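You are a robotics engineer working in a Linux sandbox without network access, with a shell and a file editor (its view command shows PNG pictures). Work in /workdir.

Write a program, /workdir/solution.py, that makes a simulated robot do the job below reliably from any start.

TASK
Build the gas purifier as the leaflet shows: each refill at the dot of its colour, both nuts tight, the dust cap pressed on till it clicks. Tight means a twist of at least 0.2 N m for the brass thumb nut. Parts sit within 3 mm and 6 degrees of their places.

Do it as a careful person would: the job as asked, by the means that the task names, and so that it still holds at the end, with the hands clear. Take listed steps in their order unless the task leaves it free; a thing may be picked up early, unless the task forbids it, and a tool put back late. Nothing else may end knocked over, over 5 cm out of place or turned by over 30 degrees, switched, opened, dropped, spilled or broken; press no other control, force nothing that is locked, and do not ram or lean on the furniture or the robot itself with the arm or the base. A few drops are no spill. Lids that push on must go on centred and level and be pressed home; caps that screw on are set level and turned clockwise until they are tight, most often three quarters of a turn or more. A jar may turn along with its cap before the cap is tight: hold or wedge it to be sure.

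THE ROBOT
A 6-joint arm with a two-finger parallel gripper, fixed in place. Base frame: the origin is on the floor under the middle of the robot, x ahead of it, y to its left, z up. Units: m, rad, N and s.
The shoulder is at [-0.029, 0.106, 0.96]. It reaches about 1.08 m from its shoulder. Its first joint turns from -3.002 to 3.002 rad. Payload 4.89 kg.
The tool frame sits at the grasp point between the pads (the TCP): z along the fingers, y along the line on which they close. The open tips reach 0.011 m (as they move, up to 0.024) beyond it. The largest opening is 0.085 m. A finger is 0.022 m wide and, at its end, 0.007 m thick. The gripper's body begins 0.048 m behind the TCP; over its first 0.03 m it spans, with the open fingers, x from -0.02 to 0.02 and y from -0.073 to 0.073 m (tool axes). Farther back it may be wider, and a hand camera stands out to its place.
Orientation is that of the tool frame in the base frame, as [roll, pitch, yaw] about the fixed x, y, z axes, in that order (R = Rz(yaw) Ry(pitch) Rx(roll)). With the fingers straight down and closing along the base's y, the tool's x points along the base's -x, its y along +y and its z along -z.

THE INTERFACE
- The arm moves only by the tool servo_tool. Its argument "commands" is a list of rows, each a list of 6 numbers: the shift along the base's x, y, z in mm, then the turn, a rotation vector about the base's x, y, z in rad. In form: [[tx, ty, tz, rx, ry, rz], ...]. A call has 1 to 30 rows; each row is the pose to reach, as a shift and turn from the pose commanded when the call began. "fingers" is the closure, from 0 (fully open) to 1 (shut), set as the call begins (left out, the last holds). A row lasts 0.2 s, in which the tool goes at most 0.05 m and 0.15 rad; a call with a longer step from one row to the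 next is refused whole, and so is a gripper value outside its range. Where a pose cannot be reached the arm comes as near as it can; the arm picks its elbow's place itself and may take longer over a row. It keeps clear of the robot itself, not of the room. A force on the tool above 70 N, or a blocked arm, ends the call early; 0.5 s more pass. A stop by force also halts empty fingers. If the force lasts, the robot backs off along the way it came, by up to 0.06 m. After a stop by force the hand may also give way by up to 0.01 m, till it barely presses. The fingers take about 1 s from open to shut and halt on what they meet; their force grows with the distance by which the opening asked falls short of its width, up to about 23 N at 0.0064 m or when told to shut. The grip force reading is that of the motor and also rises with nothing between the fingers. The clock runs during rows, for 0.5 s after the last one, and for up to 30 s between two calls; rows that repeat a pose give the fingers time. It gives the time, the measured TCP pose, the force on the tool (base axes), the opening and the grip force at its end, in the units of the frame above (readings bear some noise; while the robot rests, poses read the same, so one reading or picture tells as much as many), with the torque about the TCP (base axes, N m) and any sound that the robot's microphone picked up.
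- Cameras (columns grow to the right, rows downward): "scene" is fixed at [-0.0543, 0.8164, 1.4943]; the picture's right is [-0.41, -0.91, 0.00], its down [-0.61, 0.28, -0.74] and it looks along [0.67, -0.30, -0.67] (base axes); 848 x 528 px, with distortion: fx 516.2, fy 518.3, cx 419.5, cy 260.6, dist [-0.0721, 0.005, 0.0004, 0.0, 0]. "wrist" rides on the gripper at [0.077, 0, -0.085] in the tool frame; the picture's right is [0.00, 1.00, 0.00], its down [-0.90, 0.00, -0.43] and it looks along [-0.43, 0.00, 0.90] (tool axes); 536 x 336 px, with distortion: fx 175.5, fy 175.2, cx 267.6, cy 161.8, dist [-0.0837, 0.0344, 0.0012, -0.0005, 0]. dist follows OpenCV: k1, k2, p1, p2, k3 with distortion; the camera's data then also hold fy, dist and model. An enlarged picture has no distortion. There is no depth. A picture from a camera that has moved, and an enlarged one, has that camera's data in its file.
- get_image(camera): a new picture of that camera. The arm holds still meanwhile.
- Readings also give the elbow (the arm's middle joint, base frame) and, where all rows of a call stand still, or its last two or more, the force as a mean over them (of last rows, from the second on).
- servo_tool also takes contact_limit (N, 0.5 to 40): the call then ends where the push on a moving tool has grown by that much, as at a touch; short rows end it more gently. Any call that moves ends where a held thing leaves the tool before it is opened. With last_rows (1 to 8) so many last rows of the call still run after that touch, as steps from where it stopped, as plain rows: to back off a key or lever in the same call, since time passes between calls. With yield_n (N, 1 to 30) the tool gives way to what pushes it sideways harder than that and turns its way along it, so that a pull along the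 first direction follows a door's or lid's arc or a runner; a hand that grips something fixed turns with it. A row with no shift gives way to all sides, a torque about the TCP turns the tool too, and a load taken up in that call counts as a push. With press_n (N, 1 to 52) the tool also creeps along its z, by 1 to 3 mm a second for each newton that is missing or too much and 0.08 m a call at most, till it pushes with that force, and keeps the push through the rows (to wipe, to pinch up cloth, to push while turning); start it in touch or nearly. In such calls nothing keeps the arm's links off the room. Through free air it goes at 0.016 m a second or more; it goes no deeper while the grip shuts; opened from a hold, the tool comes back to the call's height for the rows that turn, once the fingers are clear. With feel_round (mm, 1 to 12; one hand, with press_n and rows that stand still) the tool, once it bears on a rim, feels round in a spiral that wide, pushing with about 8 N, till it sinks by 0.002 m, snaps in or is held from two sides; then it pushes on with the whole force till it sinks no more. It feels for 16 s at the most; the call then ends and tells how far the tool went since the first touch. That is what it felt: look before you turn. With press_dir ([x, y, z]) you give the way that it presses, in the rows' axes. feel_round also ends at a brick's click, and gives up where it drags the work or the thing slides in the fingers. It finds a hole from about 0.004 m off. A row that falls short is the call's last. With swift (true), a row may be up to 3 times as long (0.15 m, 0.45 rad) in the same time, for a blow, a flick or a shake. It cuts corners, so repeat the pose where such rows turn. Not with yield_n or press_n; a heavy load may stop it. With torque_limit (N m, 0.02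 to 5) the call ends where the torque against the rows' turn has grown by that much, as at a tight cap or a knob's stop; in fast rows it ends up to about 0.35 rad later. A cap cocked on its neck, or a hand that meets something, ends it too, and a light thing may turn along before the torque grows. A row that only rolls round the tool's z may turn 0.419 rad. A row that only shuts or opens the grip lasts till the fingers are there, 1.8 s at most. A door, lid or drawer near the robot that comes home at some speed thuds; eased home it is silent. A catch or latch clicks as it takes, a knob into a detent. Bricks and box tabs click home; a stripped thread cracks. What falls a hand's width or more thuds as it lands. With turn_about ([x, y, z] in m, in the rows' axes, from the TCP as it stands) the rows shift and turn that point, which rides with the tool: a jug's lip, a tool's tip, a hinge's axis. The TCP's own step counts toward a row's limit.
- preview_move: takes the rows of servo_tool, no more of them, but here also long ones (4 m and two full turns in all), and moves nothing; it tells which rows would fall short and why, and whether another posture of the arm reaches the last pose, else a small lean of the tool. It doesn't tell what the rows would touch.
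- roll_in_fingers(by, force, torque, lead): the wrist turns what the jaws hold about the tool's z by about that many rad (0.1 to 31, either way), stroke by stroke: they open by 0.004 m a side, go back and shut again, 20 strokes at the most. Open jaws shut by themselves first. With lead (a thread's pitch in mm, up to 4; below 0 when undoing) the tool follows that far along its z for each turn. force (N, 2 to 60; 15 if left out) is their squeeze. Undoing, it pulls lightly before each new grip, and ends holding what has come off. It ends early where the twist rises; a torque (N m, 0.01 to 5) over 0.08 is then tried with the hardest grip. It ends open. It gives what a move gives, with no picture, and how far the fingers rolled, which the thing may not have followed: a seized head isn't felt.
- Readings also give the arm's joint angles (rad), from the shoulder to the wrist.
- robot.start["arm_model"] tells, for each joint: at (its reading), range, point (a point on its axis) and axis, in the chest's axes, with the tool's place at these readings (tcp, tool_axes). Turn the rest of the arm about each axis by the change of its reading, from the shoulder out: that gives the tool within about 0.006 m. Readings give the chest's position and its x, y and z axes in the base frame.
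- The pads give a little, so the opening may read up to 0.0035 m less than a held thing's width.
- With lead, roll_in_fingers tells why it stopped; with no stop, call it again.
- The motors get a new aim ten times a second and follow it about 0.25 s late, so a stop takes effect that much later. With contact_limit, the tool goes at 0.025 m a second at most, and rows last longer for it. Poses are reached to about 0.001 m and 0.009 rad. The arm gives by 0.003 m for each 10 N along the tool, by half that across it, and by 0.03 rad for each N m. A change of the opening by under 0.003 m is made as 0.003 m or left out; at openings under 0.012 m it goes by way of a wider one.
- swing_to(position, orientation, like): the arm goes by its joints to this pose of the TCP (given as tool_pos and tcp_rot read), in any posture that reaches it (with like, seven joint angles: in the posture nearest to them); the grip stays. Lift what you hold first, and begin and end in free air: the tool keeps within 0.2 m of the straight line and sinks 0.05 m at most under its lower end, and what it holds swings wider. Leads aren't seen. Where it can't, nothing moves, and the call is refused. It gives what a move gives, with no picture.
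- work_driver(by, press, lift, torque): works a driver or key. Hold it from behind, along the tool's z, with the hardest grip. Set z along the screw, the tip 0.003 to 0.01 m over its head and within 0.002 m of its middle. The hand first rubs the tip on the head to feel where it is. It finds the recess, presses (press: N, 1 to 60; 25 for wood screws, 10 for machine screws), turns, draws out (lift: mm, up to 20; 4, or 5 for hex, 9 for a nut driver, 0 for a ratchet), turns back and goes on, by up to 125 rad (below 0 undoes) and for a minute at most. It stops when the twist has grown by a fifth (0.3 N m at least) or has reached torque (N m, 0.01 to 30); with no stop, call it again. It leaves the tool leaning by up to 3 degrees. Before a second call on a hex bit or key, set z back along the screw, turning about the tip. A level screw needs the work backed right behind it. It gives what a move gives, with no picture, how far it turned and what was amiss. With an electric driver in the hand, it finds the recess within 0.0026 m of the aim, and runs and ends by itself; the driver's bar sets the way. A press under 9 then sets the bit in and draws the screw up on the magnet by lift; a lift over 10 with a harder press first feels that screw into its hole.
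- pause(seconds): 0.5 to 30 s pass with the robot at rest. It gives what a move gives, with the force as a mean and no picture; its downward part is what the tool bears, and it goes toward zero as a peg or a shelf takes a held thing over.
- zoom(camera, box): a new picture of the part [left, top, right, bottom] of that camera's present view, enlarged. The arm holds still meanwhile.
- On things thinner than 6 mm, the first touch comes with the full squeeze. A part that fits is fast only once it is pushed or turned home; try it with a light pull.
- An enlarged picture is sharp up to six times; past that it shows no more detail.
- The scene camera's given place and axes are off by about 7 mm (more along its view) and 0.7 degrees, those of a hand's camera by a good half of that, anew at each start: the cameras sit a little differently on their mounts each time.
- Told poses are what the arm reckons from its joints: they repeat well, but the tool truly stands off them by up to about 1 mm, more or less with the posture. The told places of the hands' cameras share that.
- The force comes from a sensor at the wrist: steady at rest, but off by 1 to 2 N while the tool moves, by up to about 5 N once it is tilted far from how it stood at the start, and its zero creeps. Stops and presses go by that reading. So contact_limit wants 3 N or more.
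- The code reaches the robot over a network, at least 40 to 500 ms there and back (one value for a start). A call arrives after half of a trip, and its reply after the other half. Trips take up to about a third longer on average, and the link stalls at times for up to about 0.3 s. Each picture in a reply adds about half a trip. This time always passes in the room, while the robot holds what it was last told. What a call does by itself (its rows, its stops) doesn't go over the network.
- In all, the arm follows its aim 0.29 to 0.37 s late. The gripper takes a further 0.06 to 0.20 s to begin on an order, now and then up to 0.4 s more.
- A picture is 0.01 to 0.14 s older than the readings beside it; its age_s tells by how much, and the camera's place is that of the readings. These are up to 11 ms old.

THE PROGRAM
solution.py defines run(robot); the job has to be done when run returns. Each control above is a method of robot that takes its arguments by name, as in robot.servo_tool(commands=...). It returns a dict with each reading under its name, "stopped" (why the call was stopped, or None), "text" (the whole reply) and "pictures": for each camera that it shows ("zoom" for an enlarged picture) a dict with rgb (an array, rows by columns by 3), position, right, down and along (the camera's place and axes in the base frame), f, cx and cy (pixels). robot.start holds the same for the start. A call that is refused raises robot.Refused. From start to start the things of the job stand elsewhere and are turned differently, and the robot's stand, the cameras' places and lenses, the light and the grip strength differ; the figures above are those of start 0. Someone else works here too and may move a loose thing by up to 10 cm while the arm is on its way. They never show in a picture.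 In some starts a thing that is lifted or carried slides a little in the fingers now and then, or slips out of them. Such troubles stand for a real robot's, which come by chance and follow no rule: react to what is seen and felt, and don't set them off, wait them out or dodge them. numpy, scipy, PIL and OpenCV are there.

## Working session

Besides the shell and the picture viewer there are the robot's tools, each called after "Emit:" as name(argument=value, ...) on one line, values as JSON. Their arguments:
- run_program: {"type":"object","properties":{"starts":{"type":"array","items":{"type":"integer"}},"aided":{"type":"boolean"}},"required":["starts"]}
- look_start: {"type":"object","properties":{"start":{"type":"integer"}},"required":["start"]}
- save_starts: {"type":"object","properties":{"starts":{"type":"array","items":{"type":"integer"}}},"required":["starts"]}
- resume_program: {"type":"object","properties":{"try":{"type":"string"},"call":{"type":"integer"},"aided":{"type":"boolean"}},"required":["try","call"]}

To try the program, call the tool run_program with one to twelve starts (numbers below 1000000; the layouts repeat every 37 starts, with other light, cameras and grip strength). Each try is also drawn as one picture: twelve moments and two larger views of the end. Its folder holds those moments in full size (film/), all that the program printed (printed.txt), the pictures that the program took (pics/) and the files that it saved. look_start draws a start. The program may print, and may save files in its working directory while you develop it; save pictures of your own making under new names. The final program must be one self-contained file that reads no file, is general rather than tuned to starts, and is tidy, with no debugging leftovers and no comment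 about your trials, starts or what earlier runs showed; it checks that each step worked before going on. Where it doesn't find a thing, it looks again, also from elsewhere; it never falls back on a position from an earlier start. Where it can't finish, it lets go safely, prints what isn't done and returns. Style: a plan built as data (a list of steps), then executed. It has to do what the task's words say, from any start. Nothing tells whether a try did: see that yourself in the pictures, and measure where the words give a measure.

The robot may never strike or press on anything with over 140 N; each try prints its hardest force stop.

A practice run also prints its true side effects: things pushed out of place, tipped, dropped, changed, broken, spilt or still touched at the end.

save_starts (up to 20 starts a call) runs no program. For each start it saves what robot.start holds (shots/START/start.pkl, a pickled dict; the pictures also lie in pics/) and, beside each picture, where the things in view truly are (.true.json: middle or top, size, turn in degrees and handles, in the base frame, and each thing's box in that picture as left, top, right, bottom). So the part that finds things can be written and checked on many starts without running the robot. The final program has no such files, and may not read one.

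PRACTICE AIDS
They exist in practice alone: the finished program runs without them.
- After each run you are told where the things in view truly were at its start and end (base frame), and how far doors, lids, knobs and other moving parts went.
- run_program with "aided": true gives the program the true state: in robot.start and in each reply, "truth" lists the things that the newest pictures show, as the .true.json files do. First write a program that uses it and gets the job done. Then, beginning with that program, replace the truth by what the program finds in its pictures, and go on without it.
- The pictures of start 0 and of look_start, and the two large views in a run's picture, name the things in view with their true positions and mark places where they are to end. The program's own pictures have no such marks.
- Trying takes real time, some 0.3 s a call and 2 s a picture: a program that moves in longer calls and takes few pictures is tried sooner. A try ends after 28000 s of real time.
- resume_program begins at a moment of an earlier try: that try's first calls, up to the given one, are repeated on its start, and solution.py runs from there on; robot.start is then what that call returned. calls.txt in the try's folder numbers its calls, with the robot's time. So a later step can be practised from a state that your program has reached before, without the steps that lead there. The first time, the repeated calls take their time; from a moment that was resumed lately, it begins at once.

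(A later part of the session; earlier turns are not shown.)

```bash
cd /workdir && cat src/55_depth.py src/60_finding.py src/62_search.py src/65_scout.py
```

```text
# ---------------------------------------------------------------------------------------------
# The lie of the bench: what stands about, and where it is bare
# ---------------------------------------------------------------------------------------------

STEREO_RANGE = 176          # pixels
BOARD = 8 * MM              # the thickness of the dark boards


class Chart:
    """A level grid of cells, about the origin of a frame on the bench top."""

    def __init__(self, pose, half, cell=2.5 * MM):
        self.size = (2 * np.array(half) / cell).astype(int)
        self.cell, self.pose = cell, pose @ frame([-half[0], -half[1], 0])

    def point(self, row, column, height=0.0):
        return apply(self.pose, np.stack([column * self.cell, row * self.cell, height + 0 * row], -1))

    def layers(self, views, image_of, height):
        """Each view's image as it falls on the grid at that height, and where it does."""
        found = []
        for view in views:
            origin, across, down = apply(inverse(view.pose), self.point(*np.array([(0, 0, 1), (0, 1, 0)]), height))
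            lens = np.array([[view.f, 0, view.centre[0]], [0, view.f, view.centre[1]], [0, 0, 1]])
            warp = lens @ np.stack([across - origin, down - origin, origin], 1)
            found.append([cv2.warpPerspective(image, warp, tuple(self.size), flags=cv2.WARP_INVERSE_MAP | 1)
                          for image in (image_of(view), view.clear.astype(np.float32))])
        return np.array(found).swapaxes(0, 1)

    def agreed(self, views, image_of, height):
        """What the views agree on at that height: their mean, less half their scatter."""
        values, shown = self.layers(views, image_of, height)
        count = shown.sum(0)
        mean = (values * shown).sum(0) / np.maximum(count, 1)
        scatter = np.sqrt(((values - mean) ** 2 * shown).sum(0) / np.maximum(count, 1))
        return (mean - 0.5 * scatter) * (count > min(len(views), 2) - 0.1)


def fine_detail(view):
    bright = np.exp(view.colours[0])
    return bright - cv2.GaussianBlur(bright, (0, 0), 4)


def stereo(left, right):
    """Points on the patterned surfaces that two views from side by side agree on."""
    baseline = right.eye - left.eye
    axes = axes_from(baseline, unit(np.cross(baseline, left.pose[:3, 1])))
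    column, row = np.meshgrid(np.arange(left.size[0] + STEREO_RANGE), np.arange(left.size[1]))
    flat = (np.stack([column - STEREO_RANGE, row], -1) - left.centre) / left.f
    rays = np.concatenate([flat, np.ones_like(flat[..., :1])], -1) @ axes.T
    details, shown = [], []
    for view in left, right:
        pixels = view.project(view.eye + rays)
        shown.append(view.shows(pixels))
        details.append(pick_pixels(fine_detail(view), pixels) * shown[-1])
    matcher = cv2.StereoSGBM_create(16, STEREO_RANGE - 16, 7, 400, 3200, 1, 63, 15, 60, 1)
    shift = matcher.compute(*(np.clip(128 + 500 * detail, 0, 255).astype(np.uint8) for detail in details)) / 16
    patterned = cv2.blur(np.abs(cv2.Sobel(details[0], -1, 1, 0)), (7, 7)) > 0.05
    good = (shift > 16) & patterned & shown[0] & shown[1][row, np.maximum(column - shift, 0).astype(int)]
    return left.eye + rays[good] * (left.f * norm(baseline) / shift[good])[:, None]


def find_clutter(views, zone):
    """Points on all that stands up from the bench, where two pairs in a row of views agree."""
    cell, corner, shape = 6 * MM, np.array([-0.72, -0.3, 16 * MM]), (240, 130, 46)
    filled, backed = np.zeros(shape, bool), np.zeros(shape, np.uint8)
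    for left, right in zip(views, views[1:]):
        cells = np.floor((apply(inverse(zone), stereo(left, right)) - corner) / cell).astype(int)
        counts = np.zeros(shape, np.uint16)
        np.add.at(counts, tuple(cells[((cells >= 0) & (cells < shape)).all(1)].T), 1)
        filled |= counts > 2
        backed += ndimage.binary_dilation(counts > 2)
    labels = ndimage.label(filled & (backed > 1), np.ones((3, 3, 3)))[0]
    solid = (labels > 0) & (np.bincount(labels.ravel())[labels] >= 8)
    return apply(zone, corner + (np.argwhere(solid) + 0.5) * cell)


def find_boards(views, chart):
    """Points on the tops of the dark boards."""
    dark = chart.agreed(views, lambda view: ramp(view.colours[0], -0.45, -0.6), BOARD) > 0.6
    rows, columns = np.nonzero(ndimage.binary_opening(dark, iterations=3)[::2, ::2])
    return chart.point(2 * rows, 2 * columns, BOARD)


def find_bare(views, chart):
    """Points on the bench top around which the views show nothing but its speckle."""
    details, shown = chart.layers(views, fine_detail, 0)
    lights = chart.layers(views, lambda view: view.colours[0], 0)[0]
    bare = np.zeros(details.shape[1:], bool)
    for k in range(len(views) - 1):
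        a, b = details[k:k + 2]
        ab, aa, bb = (cv2.GaussianBlur(product, (0, 0), 3) for product in (a * b, a * a, b * b))
        bare |= ((ab > 0.25 * (aa + bb)) & (aa < 0.05 ** 2) & (shown[k:k + 2].min(0) > 0.9)
                 & (lights[k:k + 2].min(0) > -0.45))
    width = ndimage.distance_transform_edt(np.pad(ndimage.binary_closing(bare, iterations=3), 1))[1:-1, 1:-1]
    rows, columns = np.nonzero(width[::4, ::4] * chart.cell > 35 * MM)
    return chart.point(4 * rows, 4 * columns)


# ---------------------------------------------------------------------------------------------
# Finding things in pictures
# ---------------------------------------------------------------------------------------------

def blobs(view, rule):
    """The middles of the patches of a tint."""
    _, _, sizes, middles = cv2.connectedComponentsWithStats((view.tint(rule) > 0.4).astype(np.uint8))
    return middles[1:][sizes[1:, cv2.CC_STAT_AREA] >= 10]


def dots_shown(view, pose):
    """How plainly the view shows each of the base's three dots, from 0 to 1."""
    rings = np.stack([circle(np.zeros(3), radius * MM, 12)[0] for radius in (3.5, 10.5)])
    pixels = view.project(apply(pose, DOTS[:, None, None] + rings))
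    images = view.tint(BLUE), view.tint(GREEN), -view.colours[0] / 0.7
    steps = [np.subtract(*np.median(pick_pixels(image, dot), 1)) for image, dot in zip(images, pixels)]
    return np.clip(steps, 0, 1) * view.shows(pixels[:, 0]).all(1)


def sight_base(view):
    """The base's pose by its row of dots, whose spacing tells how far off they are; None if not in view."""
    best, found = 0.4, None
    for blue in view.rays(blobs(view, BLUE)):
        for green in view.rays(blobs(view, GREEN)):
            if max(blue[2], green[2]) > -0.2:
                continue
            step = green / -green[2] - blue / -blue[2]
            drop = norm(DOTS[1] - DOTS[0]) / (norm(step) + 1e-9)
            pose = frame(view.eye + drop * green / -green[2] - DOTS[1], axes_from(step, Z))
            if 0.6 < pose[2, 3] < 0.9 and dots_shown(view, pose).min() > best:
                best, found = dots_shown(view, pose).min(), pose
    return found


def outline(kind, centres, axes, eye):
    """Points a little inside and a little outside the tinted body's outline, for many poses at once."""
    radius, half = kind.body[0] * MM, (kind.body[2] - kind.body[1]) / 2 * MM
    sight = unit(centres - eye)
    side = unit(np.cross(axes, sight) + 1e-6)
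    along = np.cross(sight, side)
    angle = np.linspace(0, 2 * np.pi, 14, False) + np.pi / 14
    rungs = np.linspace(-0.8, 0.8, int(half / (9 * MM)))
    cos = np.r_[np.cos(angle), 0 * rungs, 0 * rungs][:, None]
    sin = np.r_[np.sin(angle), np.ones_like(rungs), -np.ones_like(rungs)][:, None]
    ends = np.r_[np.sign(np.cos(angle)), rungs, rungs][:, None]
    squash = np.abs((axes * sight).sum(1))[:, None, None] * kind.round
    spine = centres[:, None] + half * ends * axes[:, None]
    border = spine + radius * (squash * cos * along[:, None] + sin * side[:, None])
    outward = unit(cos * along[:, None] + squash * sin * side[:, None] + (cos == 0) * sin * side[:, None])
    inside = [border - 2.5 * MM * outward]
    if kind is not RING:
        inside.append(0.5 * inside[0] + 0.5 * (0.3 * centres[:, None] + 0.7 * spine))
    return np.concatenate(inside, 1), border + 3 * MM * outward - kind.skirt * MM * (ends == -1) * axes[:, None]


def contrast(kind, views, centres, axes):
    """By how much the tint inside the outline exceeds that around it, as a mean over the views."""
    total, count = np.zeros(len(centres)), np.zeros(len(centres))
    for view in views:
        means, weight = [], 1
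        for points in outline(kind, centres, axes, view.eye):
            pixels = view.project(points)
            shown = view.shows(pixels)
            means.append((pick_pixels(view.tint(kind.tint), pixels) * shown).sum(1) / (shown.sum(1) + 1e-6))
            weight = weight * ramp(shown.mean(1), 0.3, 0.9)
        total, count = total + weight * (means[0] - means[1]), count + weight
    return total / np.maximum(count, min(len(views), 2) * 0.6)


def resting_poses(kind, values, top):
    """Centres and axes for rows of (x, y, height of the lowest point, heading, tilt)."""
    axes = Rotation.from_euler("yz", values[:, [4, 3]]).as_matrix()
    sunk = (axes[:, 2] @ (kind.corners - kind.centre).T).min(1)
    return np.c_[values[:, :2], top + values[:, 2] - sunk], axes


def climb(kind, views, start, spread, top, highest):
    """Hill climbing on the contrast, by random tries that gather where the best ones lay."""
    chance, mean, shape = np.random.default_rng(0), np.array(start, float), np.diag(spread)
    for _ in range(3 * np.count_nonzero(spread) - 3):
        tries = mean + chance.normal(size=(70, len(shape))) @ shape
        tries[:, 2] = np.clip(tries[:, 2], 0, highest)
        centres, axes = resting_poses(kind, tries, top)
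        scores = contrast(kind, views, centres, axes @ kind.axis)
        best = np.argsort(-scores)[:10]
        shape = np.r_[0.55 * shape, 0.27 * (tries[best] - mean)]
        mean = tries[best].mean(0)
    centres, axes = resting_poses(kind, mean[None], top)
    return scores[best].mean(), frame(centres[0] - axes[0] @ kind.centre, axes[0])


def guesses(kind, views, seed, top, highest):
    """Poses near the seed that explain the tint: (contrast, pose, whether it rests flat)."""
    reach = 0.2 * min(kind.extent, 60 * MM) + 2 * MM

    def search(tilt, leeway, ceiling, headings):
        starts = np.array([(*seed[:2], ceiling / 2, yaw * DEG, tilt * DEG) for yaw in headings])
        centres, axes = resting_poses(kind, starts, top)
        start = starts[np.argmax(contrast(kind, views, centres, axes @ kind.axis))]
        swivel = 0 if len(headings) == 1 else 0.2 if kind.round else 0.06
        spread = (reach, reach, ceiling / 3, swivel, leeway)
        return *climb(kind, views, start, spread, top, ceiling), not leeway

    around, low = range(0, 360, 15), highest - 8 * MM
    if not kind.round:
        return [search(0, 0.02, highest, around)]
    found = [search(0, 0, highest, [0])]
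    if found[0][0] < 0.85:
        found += [search(90, 0, low, around), search(60 if kind.height > 0.05 else 35, 0.3, low, around)]
    for score, pose, flat in found[1:]:
        over = turned(pose, turn(np.pi * pose[:3, 1]), apply(pose, kind.centre))
        if not kind.either_end and apply(over, kind.corners)[:, 2].min() > top - 4 * MM:
            found.append((score, over, flat))
    return found


def seeds(kind, views, chart, highest):
    """Points where the views agree on a patch of the kind's tint, the plainest first."""
    radius = kind.body[0] * MM
    heights = np.arange(min(radius, kind.centre[2]), kind.centre[2] + highest, 12 * MM)
    maps = []
    for height in heights:
        agreed = chart.agreed(views, lambda view: view.tint(kind.tint), height)
        width = (radius if kind.round else 3 * radius) / chart.cell
        maps.append(cv2.GaussianBlur(agreed, (0, 0), 0.7 * width) - cv2.GaussianBlur(agreed, (0, 0), 1.6 * width))
    best, level = np.max(maps, 0), np.argmax(maps, 0)
    rows, columns = np.nonzero((best == ndimage.maximum_filter(best, int(2 * width) + 1)) & (best > 0.03))
    order = np.argsort(-best[rows, columns])
    return chart.point(rows, columns, heights[level[rows, columns]])[order]


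def sharpen(thing, views, others, flat, shift=3 * MM, lift=3 * MM, tilt=0.08):
    """Fits a thing's edges; returns the share of them that is borne out. Flat things keep their tilt."""
    if not thing.kind.round:
        turns, axes = (tilt / 4, tilt / 4, 0.04), thing.pose[:3, :3]
    elif flat:
        turns, axes = (0, 0, tilt * (abs(thing.pose[2, 2]) < 0.5)), np.eye(3)
    else:
        turns, axes = (tilt, tilt, 0), thing.pose[:3, :3]
    freedom = Freedom(thing, (shift, shift, lift, *turns), thing.middle, turn_axes=axes)
    return fit(views, [thing], [freedom], 2.5 * MM, others)


def overlap(a, b):
    return a.kind.distance(apply(inverse(a.pose) @ b.pose, 0.7 * b.kind.skin + 0.3 * b.kind.middle)).min() < 0


def rate(thing, views):
    kind = thing.kind
    return contrast(kind, views, apply(thing.pose, kind.centre)[None], (thing.pose[:3, :3] @ kind.axis)[None])[0]


def identify(kind, views, seed, known, top, highest):
    """The likeliest thing of the kind near the seed, and how sure it is: contrast and edges, up to 1 each."""
    options = guesses(kind, views, seed, top, highest)
    least = max(0.25, max(option[0] for option in options) - 0.2)
    best = (0.0, None)
    for score, pose, flat in options:
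        if score >= least:
            thing = Thing(kind, pose)
            share = sharpen(thing, views, known, flat)
            sunk = max(top - thing.corners[:, 2].min() - 2 * MM, 0)
            sureness = rate(thing, views) + share - 0.15 * (kind.round and not flat) - 30 * sunk
            thing.note = (round(score, 2), round(share, 2), flat)
            best = max(best, (sureness, thing), key=lambda pair: pair[0])
    return best


def find_parts(kind, count, views, chart, known, highest=18 * MM):
    """Things of the kind that are none of the known ones, the surest first, with how sure they are."""
    found = []
    fresh = [seed for seed in seeds(kind, views, chart, highest)
             if all(thing.kind.distance(apply(inverse(thing.pose), seed)) > 4 * MM for thing in known)]
    for seed in fresh[:count + 4]:
        near = [view for view in views if view.shows(view.project(seed))]
        sureness, thing = identify(kind, near, seed, known, chart.pose[2, 3], highest)
        if sureness > 0.7 and not any(overlap(other, thing) for other in known):
            rivals = [pair for pair in found if overlap(pair[1], thing)]
            if all(sureness > pair[0] for pair in rivals):
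                found = [pair for pair in found if pair not in rivals] + [(sureness, thing)]
        if sum(pair[0] > 1.3 for pair in found) >= count:
            break
    return sorted(found, key=lambda pair: -pair[0])


# ---------------------------------------------------------------------------------------------
# Looking over the bench
# ---------------------------------------------------------------------------------------------

STOCK = ((BAR, 1), (RING, 3), (CAP, 1), (NUT, 2), (FRIT, 3), *((kind, 1) for kind in REFILLS), (HEAD, 3), (SLEEVE, 3))
SWEEP_HEIGHT, LOOK_HEIGHT = 0.42, 0.30


def padded(points, by):
    return np.concatenate([points + by * step for step in (X, -X, Y, -Y)])


class Scout:
    """Finds the base and the parts, and takes the arm about among them."""

    def __init__(self, robot):
        self.robot, self.arm = robot, Arm(robot)
        self.wrist, self.scene = Camera(self.arm, "wrist"), Camera(self.arm, "scene")
        self.bench = self.base = self.load = self.grip = None

    def go(self, *way, **options):
        stopped = self.arm.move(*way, **options)
        if stopped:
            raise Trouble(stopped)

    def travel(self, tool, opening=None):
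        self.go(*self.bench.route(self.arm.tool, tool, max(self.arm.opening, opening or 0), self.load, self.grip),
                opening=opening)

    def zone(self, point):
        """A frame at the point whose y leads away from the robot."""
        return frame(point, axes_from(np.cross(point - self.arm.linkage.root, Z), Z))

    def station(self, zone, eye, tilt):
        """The tool's pose with its camera at a place in the zone, on the robot's side."""
        return self.wrist.tool_for(apply(zone, eye), bearing(-zone[:3, 1]), tilt)

    def rise_to(self, tool):
        """Goes to a pose high over the bench, and never lower on the way than it is."""
        self.go(shifted(self.arm.tool, max(tool[2, 3] - self.arm.tool[2, 3], 0) * Z), tool, rest=2)

    def sightings(self):
        """Pictures in which to seek the base: the scene camera's, then the hand's from along the bench."""
        tiles = [np.array([x, y]) for y in (0.5, 0.75, 0.25) for x in (0.5, 0.25, 0.75)]
        yield self.scene.crop(tiles[0], 1)
        for tile in tiles:
            yield self.scene.crop(tile, 0.5)
        root = self.arm.linkage.root
        ahead = bearing(apply(self.scene.mount, Z) - root)
        for aside in (0, 25, -25, 50, -50):
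            zone = self.zone(root + 0.7 * heading(ahead + aside * DEG))
            self.rise_to(self.station(zone, (0, -0.08, 0.22), 0))
            for tile in tiles[0], tiles[6]:
                view = self.wrist.crop(tile, 0.5)
                self.wrist.balance(view.rgb)
                yield view

    def find_base(self):
        for view in self.sightings():
            pose = sight_base(view)
            log("sight", pose is not None, view=view)
            if pose is not None:
                return Thing(BASE, pose)
        raise Trouble("the base is nowhere to be seen")

    def calibrate(self):
        """Finds how the hand's camera sits, and just where the base stands, from five sides of its dots."""
        base, dot = self.base, apply(self.base.pose, DOTS[1])
        home = bearing(self.arm.linkage.root - dot)
        tools = [frame(dot + 0.24 * Z, axes_from(heading(home + side * DEG), -Z)) for side in (110, 0, -110)]
        for side, lean in (home - 60 * DEG, 40 * DEG), (home + 40 * DEG, -2 * DEG):
            eye = dot + 0.36 * (np.sin(lean) * heading(side) + np.cos(lean) * Z)
            tools.append(self.wrist.tool_for(eye, side, lean - 25 * DEG))
        self.rise_to(tools[0])
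        view = self.wrist.shoot(padded(apply(base.pose, DOTS), 0.09))
        self.wrist.balance(view.rgb)
        pose = sight_base(view)
        log("first", pose is not None, view=view)
        base.pose = base.pose if pose is None else pose
        views = []
        for tool in tools:
            self.go(tool, rest=2)
            views.append(self.wrist.shoot(padded(apply(base.pose, DOTS), 25 * MM)))
            log("calview", view=views[-1])
        seen = [(view, view.project(apply(pose, DOTS[:2])))
                for view, pose in zip(views, map(sight_base, views)) if pose is not None]
        if len(seen) < 2:
            raise Trouble("the hand's camera does not show the base's dots")

        def freedoms():
            return [Freedom(self.wrist, (0.005,) * 3 + (0.01,) * 3, np.zeros(3)),
                    Freedom(base, (0.02, 0.02, 0.02, 0, 0, 0.1), base.middle)]

        solve(lambda: np.concatenate([(view.project(apply(base.pose, DOTS[:2])) - at).ravel() for view, at in seen]),
              freedoms(), np.zeros(10), lambda miss: 1 / (1 + (miss / 5) ** 2), 6)
        share = fit(views, [base], freedoms(), 1.5 * MM)
        log("cal", share, base.pose[2, 3] / MM, self.wrist.pose[:3, 3] / MM, turn_vector(self.wrist.pose[:3, :3]) / MM, view=views[0], things=[base])
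        if share < 0.4:
            raise Trouble("the views of the base's dots do not agree")

    def sweep(self, highest=18 * MM):
        """Looks along the bench in two rows, and maps what stands on it and all the loose parts."""
        bench, near, far = self.bench, [], []
        zone = self.zone(np.r_[self.base.middle[:2], bench.top])
        self.rise_to(self.station(zone, (-0.4, -0.16, SWEEP_HEIGHT), 0))
        for along in np.linspace(-0.4, 0.4, 5):
            self.go(self.station(zone, (along, -0.16, SWEEP_HEIGHT), 0))
            near.append(self.wrist.crop(np.array([0.5, 0.31]), 0.6))
            log("near", view=near[-1])
        for along in np.linspace(0.44, -0.44, 9):
            self.go(self.station(zone, (along, -0.06, SWEEP_HEIGHT), 18 * DEG))
            far.append(self.wrist.crop(np.array([0.5, 0.38]), 0.55))
            log("far", view=far[-1])
        views, chart = near + far, Chart(zone, (0.62, 0.33))
        self.wrist.balance(*(view.rgb for view in views))
        bench.clutter, bench.boards, bench.bare = find_clutter(far, zone), find_boards(views, chart), find_bare(views, chart)
        fixed, bench.things = [thing for thing in bench.things if thing is self.base or thing.built_in], []
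        for thing in fixed:
            bench.add(thing)
        for kind, count in STOCK:
            count -= sum(thing.kind is kind for thing in fixed)
            for sureness, thing in find_parts(kind, count, views, chart, bench.things, highest)[:count]:
                log("found", kind.name, sureness, thing.middle / MM, np.arccos(thing.pose[2, 2]) / DEG)
                bench.add(thing)

    def survey(self):
        self.base = self.find_base()
        self.calibrate()
        self.bench = Bench(self.arm.linkage, self.base.pose[2, 3])
        self.bench.add(self.base)
        self.sweep()

    def look_round(self, points):
        """Three pictures of the points, from well apart."""
        middle, views, obstacles = points.mean(0), [], self.bench.obstacles()
        zone = self.zone(np.r_[middle[:2], self.bench.top])
        first = np.sign(apply(inverse(zone), self.arm.tool[:3, 3])[0]) or 1
        for aside, back in (0.11 * first, 0.02), (0, 0.17), (-0.11 * first, 0.02):
            height = max(LOOK_HEIGHT, middle[2] - self.bench.top + 0.2)
            tools = (self.station(zone, (aside, -back - more, height + up),
                                  max(np.arctan((back + more) / (height + up)) - 12 * DEG, 0))
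                     for up in (0, 0.08) for more in (0, 0.05, -0.05, 0.1, -0.1, 0.15, 0.2))
            tool = next((t for t in tools if self.bench.room([t], FULL_OPENING, obstacles, AMPLE) > AMPLE), None)
            if tool is not None:
                self.travel(tool, FULL_OPENING)
                views.append(self.wrist.shoot(points))
                log("round", view=views[-1])
        return views

    def seek(self, kind, middle, radius, highest):
        """The loose part of the kind, new to the map, that is seen within the radius of a point; or None."""
        views = self.look_round(padded(middle + np.array([-Z, Z]) * kind.height / 2, radius))
        chart = Chart(frame(np.r_[middle[:2], self.bench.top]), (radius, radius))
        found = find_parts(kind, 1, views, chart, self.bench.things, highest) if len(views) > 1 else []
        for sureness, thing in found[:1]:
            log("seek", kind.name, sureness, thing.note, (thing.middle - middle) / MM, (thing.corners[:, 2].min() - self.bench.top) / MM, np.arccos(thing.pose[2, 2]) / DEG, view=views[1], things=[thing])
            self.bench.add(thing)
            return thing
        log("seek", kind.name, "not found")
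        return None
```

```bash
cd /workdir && cat src/70_builder.py src/80_plan.py src/dev_x.py src/dev_run.py src/dev_log.py src/dev_ckpt.py dev.sh build.sh lg.sh show.py off.py
```

```text
# ---------------------------------------------------------------------------------------------
# Handling the parts
# ---------------------------------------------------------------------------------------------

@dataclass(frozen=True)
class Step:
    """A part and its seat on the base, in mm."""
    title: str
    kind: Kind
    seat: tuple
    entry: float            # the height at which it first meets what it goes on
    finish: str = "lay"


class Builder(Scout):
    def check_base(self):
        base = self.base
        view = self.wrist.shoot(padded(apply(base.pose, DOTS), 15 * MM))
        before = base.pose
        if self.load:
            self.load.pose = self.arm.tool @ inverse(self.grip)
        share = fit([view], [base], [Freedom(base, (0.003, 0.003, 0.0005, 0, 0, 0.03), base.middle)], 2.5 * MM, self.bench.things)
        log("base", share, dots_shown(view, base.pose), (inverse(before) @ base.pose)[:3, 3] / MM, bearing((inverse(before) @ base.pose)[:3, 0]) / MM, view=view, things=[base])
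        if share < 0.4:
            base.pose = before
        for thing in self.bench.things:
            if thing.built_in:
                thing.pose = base.pose @ inverse(before) @ thing.pose

    def measure_load(self):
        tool = self.arm.tool
        before = tool @ inverse(self.grip)
        part = Thing(self.load.kind.squashed or self.load.kind, before)
        view = self.wrist.shoot(padded(part.corners, 6 * MM))
        about = tool[:3, 3] + (fingertip(self.arm.opening) - 5 * MM) * tool[:3, 2]
        axes = tool[:3, :3]
        share = fit([view], [part], [Freedom(part, (0.002, 0.001, 0.002 if self.load.kind.squashed else 0.0005, 0.01, 0.02, 0.01), about, axes, axes)], 2 * MM)
        self.grip = inverse(part.pose) @ tool
        log("load", share, (part.pose - before)[:3, 3] @ axes / MM, turn_vector(part.pose[:3, :3] @ before[:3, :3].T) @ axes / MM, self.arm.opening / MM, view=view, things=[part])

    def pick(self, part, carry):
        opening = open_width(part.kind)
        part.pose = carry.taken
        tool = part.pose @ carry.grip
        deep = min(fingertip(opening) - apply(inverse(tool), part.corners)[:, 2].min(), 30 * MM)
        self.travel(tool @ frame(-(deep + 20 * MM) * Z), opening)
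        view = self.wrist.shoot(padded(part.corners, 10 * MM))
        spread = (0.003, 0.003, 0.0005, 0, 0, 0 if part.kind.round and abs(part.pose[2, 2]) > 0.9 else 0.03)
        share = fit([view], [part], [Freedom(part, spread, part.middle)], 3 * MM, self.bench.things)
        log("part", share, rate(part, [view]), (part.pose - carry.taken)[:3, 3] / MM, (part.corners[:, 2].min() - self.bench.top) / MM, view=view, things=[part])
        tool = part.pose @ carry.grip
        self.go(tool @ frame(-(deep + 4 * MM) * Z), rest=0)
        stopped = self.arm.move(tool, shift=4 * MM, contact_limit=5)
        log("down", stopped, (inverse(tool) @ self.arm.tool)[:3, 3] / MM)
        hold = part.kind.hold
        self.arm.set_fingers(0)
        log("grip", self.arm.opening / MM, self.arm.reply["grasp_force"], self.arm.force)
        if part.kind.squashed:
            if self.arm.opening > (hold.width - 2) * MM:
                self.arm.run_rows([shifted(tool, 35 * MM * Z)] * 3)
                log("raise", (self.arm.tool - tool)[:3, 3] / MM, self.arm.opening / MM, self.arm.reply["grasp_force"], self.arm.force)
                part.pose = shifted(part.pose, (self.arm.tool - tool)[:3, 3])
            hold = part.kind.squashed.hold
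        if abs(self.arm.opening / MM - hold.width) > 2:
            raise Trouble("the fingers did not close on the part")
        self.load, self.grip = part, inverse(part.pose) @ self.arm.tool
        self.go(shifted(self.arm.tool, 20 * MM * Z), shift=8 * MM)
        self.measure_load()

    def let_go(self):
        part = self.load
        part.pose = self.arm.tool @ inverse(self.grip)
        self.arm.set_fingers(open_width(part.kind))
        self.load = None
        self.go(self.arm.tool @ frame(-45 * MM * Z), shift=20 * MM)

    def choose(self, kind):
        part = next(thing for thing in self.bench.things if thing.kind is kind and not thing.built_in)
        self.bench.things.remove(part)
        found = self.seek(kind, part.middle, kind.extent + 25 * MM, 18 * MM)
        if not found:
            raise Trouble("not found")
        return found

    def build_in(self, step):
        part = self.choose(step.kind)
        seat = frame(np.array(step.seat) * MM)
        lift = 7 * MM * (step.finish == 'spring') * Z
        places = [shifted(pose, lift) for pose in spins(part.kind, self.base.pose @ seat) if pose[2, 2] > 0]
        carry = self.bench.best_carry(part, top_grips(part.kind, part.kind.hold.tilt), places, lambda tool: 1.5 * (1 + tool[:3, 0] @ self.base.pose[:3, 1]))
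        if not carry:
            raise Trouble("no grip")
        seat = inverse(self.base.pose) @ shifted(carry.left, -lift)
        log("carry", carry.cost, np.arcsin(carry.grip[0, 2]) / DEG, bearing((seat @ carry.grip)[:3, 0]) / DEG)
        self.pick(part, carry)

        def at(height):
            return shifted(self.base.pose @ seat, (height - step.seat[2]) * MM * Z) @ self.grip

        def off():
            return (inverse(self.base.pose @ frame(seat[:3, 3])) @ self.arm.tool @ inverse(self.grip))[:3, 3] / MM

        self.travel(at(CARRY_HEIGHT / MM))
        self.check_base()
        if step.finish == "spring":
            self.go(at(SPIGOT_TOP + 6))
            self.measure_load()
            self.check_base()
            self.go(at(SPIGOT_TOP + 2))
            for h in (0, -2, -4, -6, -10):
                stopped = self.arm.move(at(SPIGOT_TOP + h), shift=2 * MM)
                log("over", h, stopped and stopped[:30], self.arm.opening / MM, self.arm.reply["grasp_force"], view=self.wrist.shoot(padded(apply(at(SPIGOT_TOP + h) @ inverse(self.grip), RING.corners), 10 * MM)))
            stopped = self.arm.move(at(PLATE + 6), shift=2 * MM, contact_limit=4)
            log("insert", stopped and stopped[:18], off(), self.arm.opening / MM, self.arm.force, self.arm.torque, view=self.wrist.shoot(padded(apply(self.base.pose @ seat, RING.corners), 20 * MM)))
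            self.let_go()
            part.built_in = True
            part.pose = self.base.pose @ seat
            log("check", view=self.wrist.shoot(padded(part.corners, 10 * MM)), things=[part])
            return
        self.go(at(step.entry + 12))
        self.measure_load()
        self.check_base()
        self.go(at(step.entry + 3), shift=5 * MM)
        log("entry", off())
        self.arm.sounds.clear()
        stopped = self.arm.move(at((step.entry if step.finish == "spring" else step.seat[2]) - 3), shift=2 * MM, contact_limit=4)
        log("insert", stopped and stopped[:18], off(), self.arm.force, self.arm.torque)
        if step.finish == "lay" and off()[2] > 2:
            self.arm.run_rows([self.arm.tool] * 8, press_n=8, press_dir=[0, 0, -1], feel_round=2)
            log("feel", off(), self.arm.reply["text"].split("chest axes")[1][50:])
            self.arm.move(at(step.seat[2] - 3), shift=2 * MM, contact_limit=4)
            log("insert", off(), self.arm.force, self.arm.torque)
        if step.finish == "press":
            for force in (14, 19):
                if not self.arm.sounds:
                    self.arm.run_rows([self.arm.tool] * 6, press_n=force, press_dir=[0, 0, -1])
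                    log("press", off())
        if step.finish == "spring":
            self.arm.set_fingers(41 * MM)
            log("sprung", self.arm.opening / MM, view=self.wrist.shoot(padded(apply(self.base.pose @ seat, RING.corners), 20 * MM)))
            stopped = self.arm.move(at(step.seat[2] + 1), shift=4 * MM, contact_limit=4)
            log("guide", stopped and stopped[:18], off(), self.arm.force)
        if step.finish == "screw":
            for _ in range(4):
                self.arm.read(self.robot.roll_in_fingers(by=31, lead=1.0, torque=0.28))
                log("roll", off(), self.arm.reply["stopped"], self.arm.reply["text"].split("chest axes")[1][50:], self.arm.torque)
                if "twist" in self.arm.reply["text"]:
                    break
        elif step.finish == "lay":
            self.measure_load()
        self.let_go()
        part.built_in = True
        part.pose = self.base.pose @ seat
        view = self.wrist.shoot(padded(part.corners, 10 * MM))
        share = fit([view], [part], [Freedom(part, (0.002, 0.002, 0.002, 0.02, 0.02, 0 if part.kind.round else 0.02), part.middle)], 2 * MM, self.bench.things)
        log("check", share, rate(part, [view]), (inverse(self.base.pose @ frame(seat[:3, 3])) @ part.pose)[:3, 3] / MM, view=view, things=[part])


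# ---------------------------------------------------------------------------------------------
# The plan
# ---------------------------------------------------------------------------------------------

COLOURS = ("blue", "green", "black")
PLAN = [
    Step("dust cap on the port", CAP, (*PORT, 31), 42, "press"),
    *(Step(f"seal ring at the {c} dot", RING, (x, ROW, PLATE), BOSS_TOP, "spring") for c, x in zip(COLOURS, COLUMNS)),
    *(Step(f"frit at the {c} dot", FRIT, (x, ROW, BOSS_TOP), SPIGOT_TOP) for c, x in zip(COLOURS, COLUMNS)),
    *(Step(f"{kind.name} at its dot", kind, (x, ROW, 49), SPIGOT_TOP) for kind, x in zip(REFILLS, COLUMNS)),
    *(Step(f"sleeve at the {c} dot", SLEEVE, (x, ROW, 31), 121) for c, x in zip(COLOURS, COLUMNS)),
    *(Step(f"head at the {c} dot", HEAD, (x, ROW, 126), 134) for c, x in zip(COLOURS, COLUMNS)),
    Step("clamp bar", BAR, (0, ROW, 146), STUD_TOP),
    *(Step(f"thumb nut at the {c} end", NUT, (x, ROW, 158), STUD_TOP, "screw")
      for c, x in (("blue", -108), ("black", 108))),
]

def oval(w): return Kind("squashed ring",[Tube(20,(0,4.5),bore=14.5)],drawn=[],marks=[tuple(p*[1,w/40,1] for p in rim(0,0,5,r)) for r in (20,14.5)])
def ring(B,x,W,again):
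    A=B.arm; part=B.choose(RING); seat=frame(np.array([x,ROW,PLATE])*MM)
    places=[shifted(p,.007*Z) for p in spins(RING,B.base.pose@seat) if p[2,2]>0]
    c=B.bench.best_carry(part,top_grips(RING,0),places,lambda tool: 1.5*(1+tool[:3,0]@B.base.pose[:3,1]))
    seat=inverse(B.base.pose)@shifted(c.left,-.007*Z); part.pose=c.taken; tool=part.pose@c.grip
    B.travel(tool@frame(-.025*Z),.05); v=B.wrist.shoot(padded(part.corners,.01))
    fit([v],[part],[Freedom(part,(.003,.003,.0005,0,0,0),part.middle)],.003,B.bench.things)
    part.pose[2,3]=B.bench.top+.0152; tool=part.pose@c.grip
    def st(tag,pic=True): log(tag,(A.tool-tool)[:3,3]/MM,A.opening/MM,A.reply['grasp_force'],A.force,'LEFT'*('left the' in str(A.reply['stopped'])),view=B.wrist.shoot(padded(apply(A.tool@inverse(c.grip),RING.corners),.01)) if pic else None)
    w=None; held=False; lifts=0
    while not held:
        B.go(tool@frame(-.012*Z),rest=0); A.move(tool,shift=.004,contact_limit=5)
        if w is None: A.set_fingers(.035); st('firm',0); w=A.opening-.0005
        for _ in range(6):
            A.set_fingers(.044); A.run_rows([A.tool]*2,w); f=A.reply['grasp_force']; log('light',w/MM,A.opening/MM,f)
            if .3<=f<=1.6: break
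            w+=.0003 if f>1.6 else -.0003
        B.grip=inverse(part.pose)@A.tool
        A.move(shifted(A.tool,.012*Z),shift=.002); T=Thing(RING,A.tool@inverse(B.grip))
        v=B.wrist.shoot(padded(T.corners,.015)); a,b=rate(T,[v]),rate(part,[v]); held=a>b
        log('lift',held,a,b,A.opening/MM,A.reply['grasp_force'],'LEFT'*('left the' in str(A.reply['stopped'])),view=v)
        lifts+=1
        if not held:
            A.set_fingers(.05)
            if lifts>3 or b<.7: raise Trouble('not lifted')
    B.load=part
    def at(h): return shifted(B.base.pose@seat,(h-PLATE)*MM*Z)@B.grip
    def off(): return (inverse(B.base.pose@frame(seat[:3,3]))@A.tool@inverse(B.grip))[:3,3]/MM
    B.travel(at(190)); B.check_base(); B.go(at(SPIGOT_TOP+12)); B.check_base(); st('over')
    A.move(at(SPIGOT_TOP-11),shift=.003,contact_limit=5); A.set_fingers(.033); st('round',0)
    if A.opening>.037:
        T=Thing(RING,A.tool@inverse(B.grip)); v=B.wrist.shoot(padded(T.corners,.008)); ax=A.tool[:3,:3]; b=T.pose
        sh=fit([v],[T],[Freedom(T,(.002,.001,.002,.05,.1,0),T.middle,ax,ax)],.003); B.grip=inverse(T.pose)@A.tool
        log('load',sh,(T.pose-b)[:3,3]@ax/MM,turn_vector(T.pose[:3,:3]@b[:3,:3].T)@ax/DEG,view=v,things=[T])
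        tip=(fingertip(.04)+(inverse(T.pose)@A.tool)[2,3]*-1)/MM; low=at(PLATE+max(tip,0)+1)
        B.go(at(BOSS_TOP+4),shift=.004)
        s=A.move(low,shift=.002,contact_limit=3); log('insert',s and s[:18],tip,off())
        if off()[2]>9:
            here=at(off()[2]+PLATE)
            A.run_rows([shifted(here,.001*heading(k*np.pi/4)) for k in range(10)]+[here]*2,press_n=3); log('wiggle',off(),A.force)
            s=A.move(low,shift=.002,contact_limit=3); log('insert',s and s[:18],tip,off())
    A.set_fingers(.05); B.load=None; B.go(shifted(A.tool,.03*Z)); part.built_in=True; part.pose=B.base.pose@seat
    pts=padded(part.corners,.012); log('free',view=B.wrist.shoot(pts),things=[part])
def run(robot):
    import traceback
    if STATE: B,first=restore(robot,STATE)
    else: B=Builder(Counted(robot,robot.start))
    ROBOT[0]=B
    try:
        if not STATE: B.survey()
        for k,x in enumerate(COLUMNS):
            log('STEP',k); checkpoint(B,k+1)
            try: ring(B,x,29.5,k!=1)
            except Trouble as e: log('TROUBLE',e); B.load=None; B.arm.set_fingers(.05); B.arm.move(shifted(B.arm.tool,.05*Z))
    except Exception as e:
        traceback.print_exc(); log('ERROR',repr(e))
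    dump(B.robot)

def run(robot):
    import traceback
    first=0
    if STATE: B,first=restore(robot,STATE)
    else: B=Builder(Counted(robot,robot.start))
    ROBOT[0]=B
    try:
        if not STATE: B.survey()
        fails=0
        for k,step in enumerate(PLAN):
            if k<first or (ONLY and k not in ONLY): continue
            log('STEP',k,step.title,'call',CALLS[0]); checkpoint(B,k)
            try: B.build_in(step)
            except Trouble as e:
                log('TROUBLE',e); fails+=1; B.load=None; B.arm.set_fingers(open_width(step.kind)); B.arm.move(shifted(B.arm.tool,.05*Z))
                if fails>3: break
        checkpoint(B,k+1)
    except Exception as e:
        traceback.print_exc(); log('ERROR',repr(e))
    dump(B.robot)


import pickle, time
LOG=[]; TRUTH={}; SHOW=True; ROBOT=[None]; VIEWS=[]
_shoot=Camera.crop
def _logged(self,*a):
    v=_shoot(self,*a); v.index=len(VIEWS)
    VIEWS.append(dict(name=self.name,tool=v.tool,opening=self.arm.opening,position=v.told[:3,3],right=v.told[:3,0],down=v.told[:3,1],along=v.told[:3,2],f=v.f,cx=v.centre[0],cy=v.centre[1]))
    return v
Camera.crop=_logged
LOGF=[None]
def log(tag,*a,view=None,things=()):
    def f(x):
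        if isinstance(x,np.ndarray): return '['+' '.join('%.2f'%y for y in x.ravel())+']'
        return '%.2f'%x if isinstance(x,(float,np.floating)) else str(x).replace('\n',' | ')
    if LOGF[0] is None: LOGF[0]=open('log.txt','w')
    t=ROBOT[0].arm.reply['t'] if ROBOT[0] else 0
    LOGF[0].write('%6.1f %s%s %s\n'%(t,tag,'' if view is None else '#%d'%view.index,' '.join(map(f,a)))); LOGF[0].flush()
    if view is not None: LOG.append(dict(tag=tag,view=view.index,cam=view.camera.pose,things=[(t.kind.name,t.pose) for t in things],all=[(t.kind.name,t.pose) for t in ROBOT[0].bench.things] if ROBOT[0] and ROBOT[0].bench else []))
def dump(robot):
    pickle.dump(dict(log=LOG,views=VIEWS,truth=TRUTH,start=robot.start,white=ROBOT[0].wrist.white),open('log.pkl','wb'))


import base64, zlib, copy, io
CALLS=[0]
class Counted:
    def __init__(s,robot,start): s._r=robot; s.start=start; s.Refused=robot.Refused
    def __getattr__(s,n):
        f=getattr(s._r,n)
        def g(**k):
            r=f(**k); CALLS[0]+=1; return r
        return g
KINDS={k.name:k for k in [*[v for v in list(globals().values()) if isinstance(v,Kind)],*REFILLS]}
class P(pickle.Pickler):
    def persistent_id(s,o): return ('kind',o.name) if isinstance(o,Kind) else None
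class U(pickle.Unpickler):
    def persistent_load(s,p): return KINDS[p[1]]
def pack(B,extra):
    st=dict(B.robot.start); st['pictures']={k:dict(v,rgb=v['rgb'].shape) for k,v in st['pictures'].items()}; st.pop('truth',None)
    b=B.bench; ids={id(t):i for i,t in enumerate(b.things)}
    D=dict(start=st,cam=B.wrist.pose,white=B.wrist.white,top=b.top,things=[(t.kind,dict((k,v) for k,v in t.__dict__.items() if k!='kind')) for t in b.things],base=ids[id(B.base)],
           maps=[m.astype(np.float32) for m in (b.clutter,b.boards,b.bare)],reply={k:v for k,v in B.arm.reply.items() if k not in('pictures','truth')},calls=CALLS[0],extra=extra)
    f=io.BytesIO(); P(f).dump(D); return zlib.compress(f.getvalue())
def checkpoint(B,k):
    open('ck%02d_call%d.bin'%(k,CALLS[0]),'wb').write(pack(B,k))
def restore(robot,blob):
    D=U(io.BytesIO(zlib.decompress(base64.b64decode(blob)))).load(); st=D['start']
    for v in st['pictures'].values(): v['rgb']=np.full(v['rgb'],128,np.uint8)
    B=Builder(Counted(robot,st)); B.wrist.pose,B.wrist.white=D['cam'],D['white']; B.arm.read(D['reply']); CALLS[0]=D['calls']
    b=B.bench=Bench(B.arm.linkage,D['top']); b.clutter,b.boards,b.bare=[m.astype(float) for m in D['maps']]
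    for kind,d in D['things']:
        t=Thing(kind,d['pose']); t.__dict__.update(d); b.things.append(t)
    B.base=b.things[D['base']]
    return B,D['extra']
STATE=None; ONLY=None
#!/bin/bash
# dev.sh [RUNDIR STEP|-] [ONLY python expr] [runfile]
cd /workdir; : > /tmp/dev_state.py
if [ -n "$1" ] && [ "$1" != "-" ]; then f=$(ls runs/$1/ck$(printf %02d $2)_*); echo "STATE='$(base64 -w0 $f)'" >> /tmp/dev_state.py; echo $f; fi
[ -n "$3" ] && echo "ONLY=$3" >> /tmp/dev_state.py
./build.sh src/dev_log.py src/dev_ckpt.py /tmp/dev_state.py ${4:-src/dev_run.py}
#!/bin/bash
cd /workdir; cat src/[1-8]*.py "$@" > solution.py; python3 -c "import ast;ast.parse(open('solution.py').read())"
#!/bin/bash
# lg.sh RUNPATTERN [egrep pattern]
for d in /workdir/runs/$1; do echo "== $(basename $d)"; grep -v -E " (near|far|round|calview)#" $d/log.txt | grep -E "${2:-.}" | sed 's/np.float64//g' | cut -c1-${3:-230}; done
# show.py RUNPATTERN tag[,tag] [from] [to] [cols] : overlays of logged fits
exec(open('/workdir/off.py').read())
ims=[]; tags=sys.argv[2].split(','); lo=int(sys.argv[3]) if len(sys.argv)>3 else 0; hi=int(sys.argv[4]) if len(sys.argv)>4 else 9999; cols=int(sys.argv[5]) if len(sys.argv)>5 else 4
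for d in sorted(glob.glob('/workdir/runs/'+sys.argv[1])):
    R=Run(d)
    for e in R.log:
        if e['tag'] in tags and lo<=e['view']<=hi:
            v=R.view(e['view']); T=[Thing(kind_of(n),p) for n,p in e['things']]
            im=draw(v,T,1); im=cv2.resize(im,(1920//cols,1200//cols),interpolation=cv2.INTER_AREA) if im.shape[1]!=1920//cols else im
            cv2.putText(im,'%d %s#%d'%(R.n,e['tag'],e['view']),(3,18),0,.6,(0,0,255),2); ims.append(im)
mont(ims,cols,'/workdir/v/a.png'); print(len(ims))
import glob,pickle,sys,time,json
for f in sorted(glob.glob('/workdir/src/[1-8]*.py')): exec(compile(open(f).read(),f,'exec'))
from mont import mont
class FakeRobot:
    def __init__(s,start): s.start=start
class Run:
    def __init__(s,d):
        d=glob.glob(f'/workdir/runs/{d}')[0] if not d.startswith('/') else d
        s.d=d; s.n=int(d.split('start')[1]); s.D=D=pickle.load(open(d+'/log.pkl','rb')); s.arm=Arm(FakeRobot(D['start']))
        s.C={k:Camera(s.arm,k) for k in ('wrist','scene')}; s.W=s.C['wrist']; s.files=sorted(glob.glob(d+'/pics/*_zoom.png')); s.log=D['log']; s.cache={}; s.files=s.files[len(s.files)-len(D['views']):]
        for e in s.log:
            if e['tag']=='cal': s.W.pose=e['cam']; s.base=Thing(BASE,e['things'][0][1])
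        first=[e for e in s.log if e['tag']=='first']
        if first: s.W.balance(s.view(first[0]['view']).rgb)
        if 'white' in D: s.W.white=D['white']
    def view(s,k):
        if k not in s.cache:
            e=s.D['views'][k]; s.cache[k]=View(s.C[e['name']],dict(e,rgb=cv2.imread(s.files[k])[...,::-1].copy()),e['tool'],e['opening'])
        return s.cache[k]
    def views(s,*tags): return [s.view(e['view']) for e in s.log if e['tag'] in tags]
    @property
    def truth(s):
        J=json.load(open(glob.glob(f'/workdir/shots/{s.n%37}/**/*scene.true.json',recursive=True)[0])); return J if isinstance(J,list) else J['things']
    @property
    def zone(s):
        c=s.base.middle; c[2]=s.base.pose[2,3]; out=unit((c-s.arm.linkage.root)*[1,1,0]); return frame(c,axes_from(np.cross(out,Z),Z))
def kind_of(name): return next(k for k in globals().values() if isinstance(k,Kind) and k.name==name) if 'refill' not in name else next(k for k in REFILLS if k.name==name)
def draw(view,things,k=1,others=()):
    im=cv2.resize(view.rgb[...,::-1],None,fx=k,fy=k,interpolation=cv2.INTER_CUBIC).copy()
    for t in things:
        p,_=open_edges(view,t,others)
        for u in view.project(apply(t.pose,p)): cv2.circle(im,tuple(np.rint((u+.5)*k-.5).astype(int).tolist()),0 if k<2 else 1,(255,0,255),-1)
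    return im
class Old(Run):
    def __init__(s,d):
        s.d=d; s.n=int(d.split('start')[1]); D=pickle.load(open(d+'/log.pkl','rb')); s.arm=Arm(FakeRobot(pickle.load(open(f'shots/{s.n}/start.pkl','rb'))))
        s.C={k:Camera(s.arm,k) for k in ('wrist','scene')}; s.W=s.C['wrist']; s.files=sorted(glob.glob(d+'/pics/*_zoom.png')); s.cache={}
        s.D=dict(views=D['log']); s.log=[dict(tag={'survey':'near'}.get(e['tag'],e['tag']),view=k) for k,e in enumerate(D['log'])]
        s.W.pose,_,bp=pickle.load(open('v/cal.pkl','rb'))[d.replace('/workdir/','')]; s.base=Thing(BASE,shifted(bp,-.001*Z)); s.W.balance(*[v.rgb for v in s.views('near')])
OLD=sorted(glob.glob('runs/00[78]_*'),key=lambda d:int(d.split('start')[1]))
def runs(*pats):
    for p in pats:
        for d in (OLD if p=='old' else sorted(glob.glob('/workdir/runs/'+p))):
            R=Old(d) if '/007_' in d or '/008_' in d else Run(d)
            R.W.balance(*[v.rgb for v in R.views('near','far')]); yield R
def patch(view,things,size=.12,px=240,others=()):
    c=view.project(things[0].middle); k=px/(size*view.scale(things[0].middle)); A=np.array([[k,0,px/2-k*c[0]],[0,k,px/2-k*c[1]]])
    im=cv2.warpAffine(view.rgb[...,::-1],A,(px,px),flags=cv2.INTER_CUBIC)
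    for t in things:
        p,_=open_edges(view,t,others)
        for u in view.project(apply(t.pose,p)): cv2.circle(im,tuple(np.rint((u-c)*k+px/2).astype(int).tolist()),0,(255,0,255),-1)
    return im
def load_ck(run,k):
    import base64
    g=globals(); 
    if 'restore' not in g:
        g.setdefault('log',lambda *a,**k:None); exec(open('/workdir/src/dev_ckpt.py').read(),g)
    f=glob.glob(f'/workdir/runs/{run}/ck{k:02d}_*')[0]
    class R0: Refused=Exception
    return restore(R0(),base64.b64encode(open(f,'rb').read()))[0]
```

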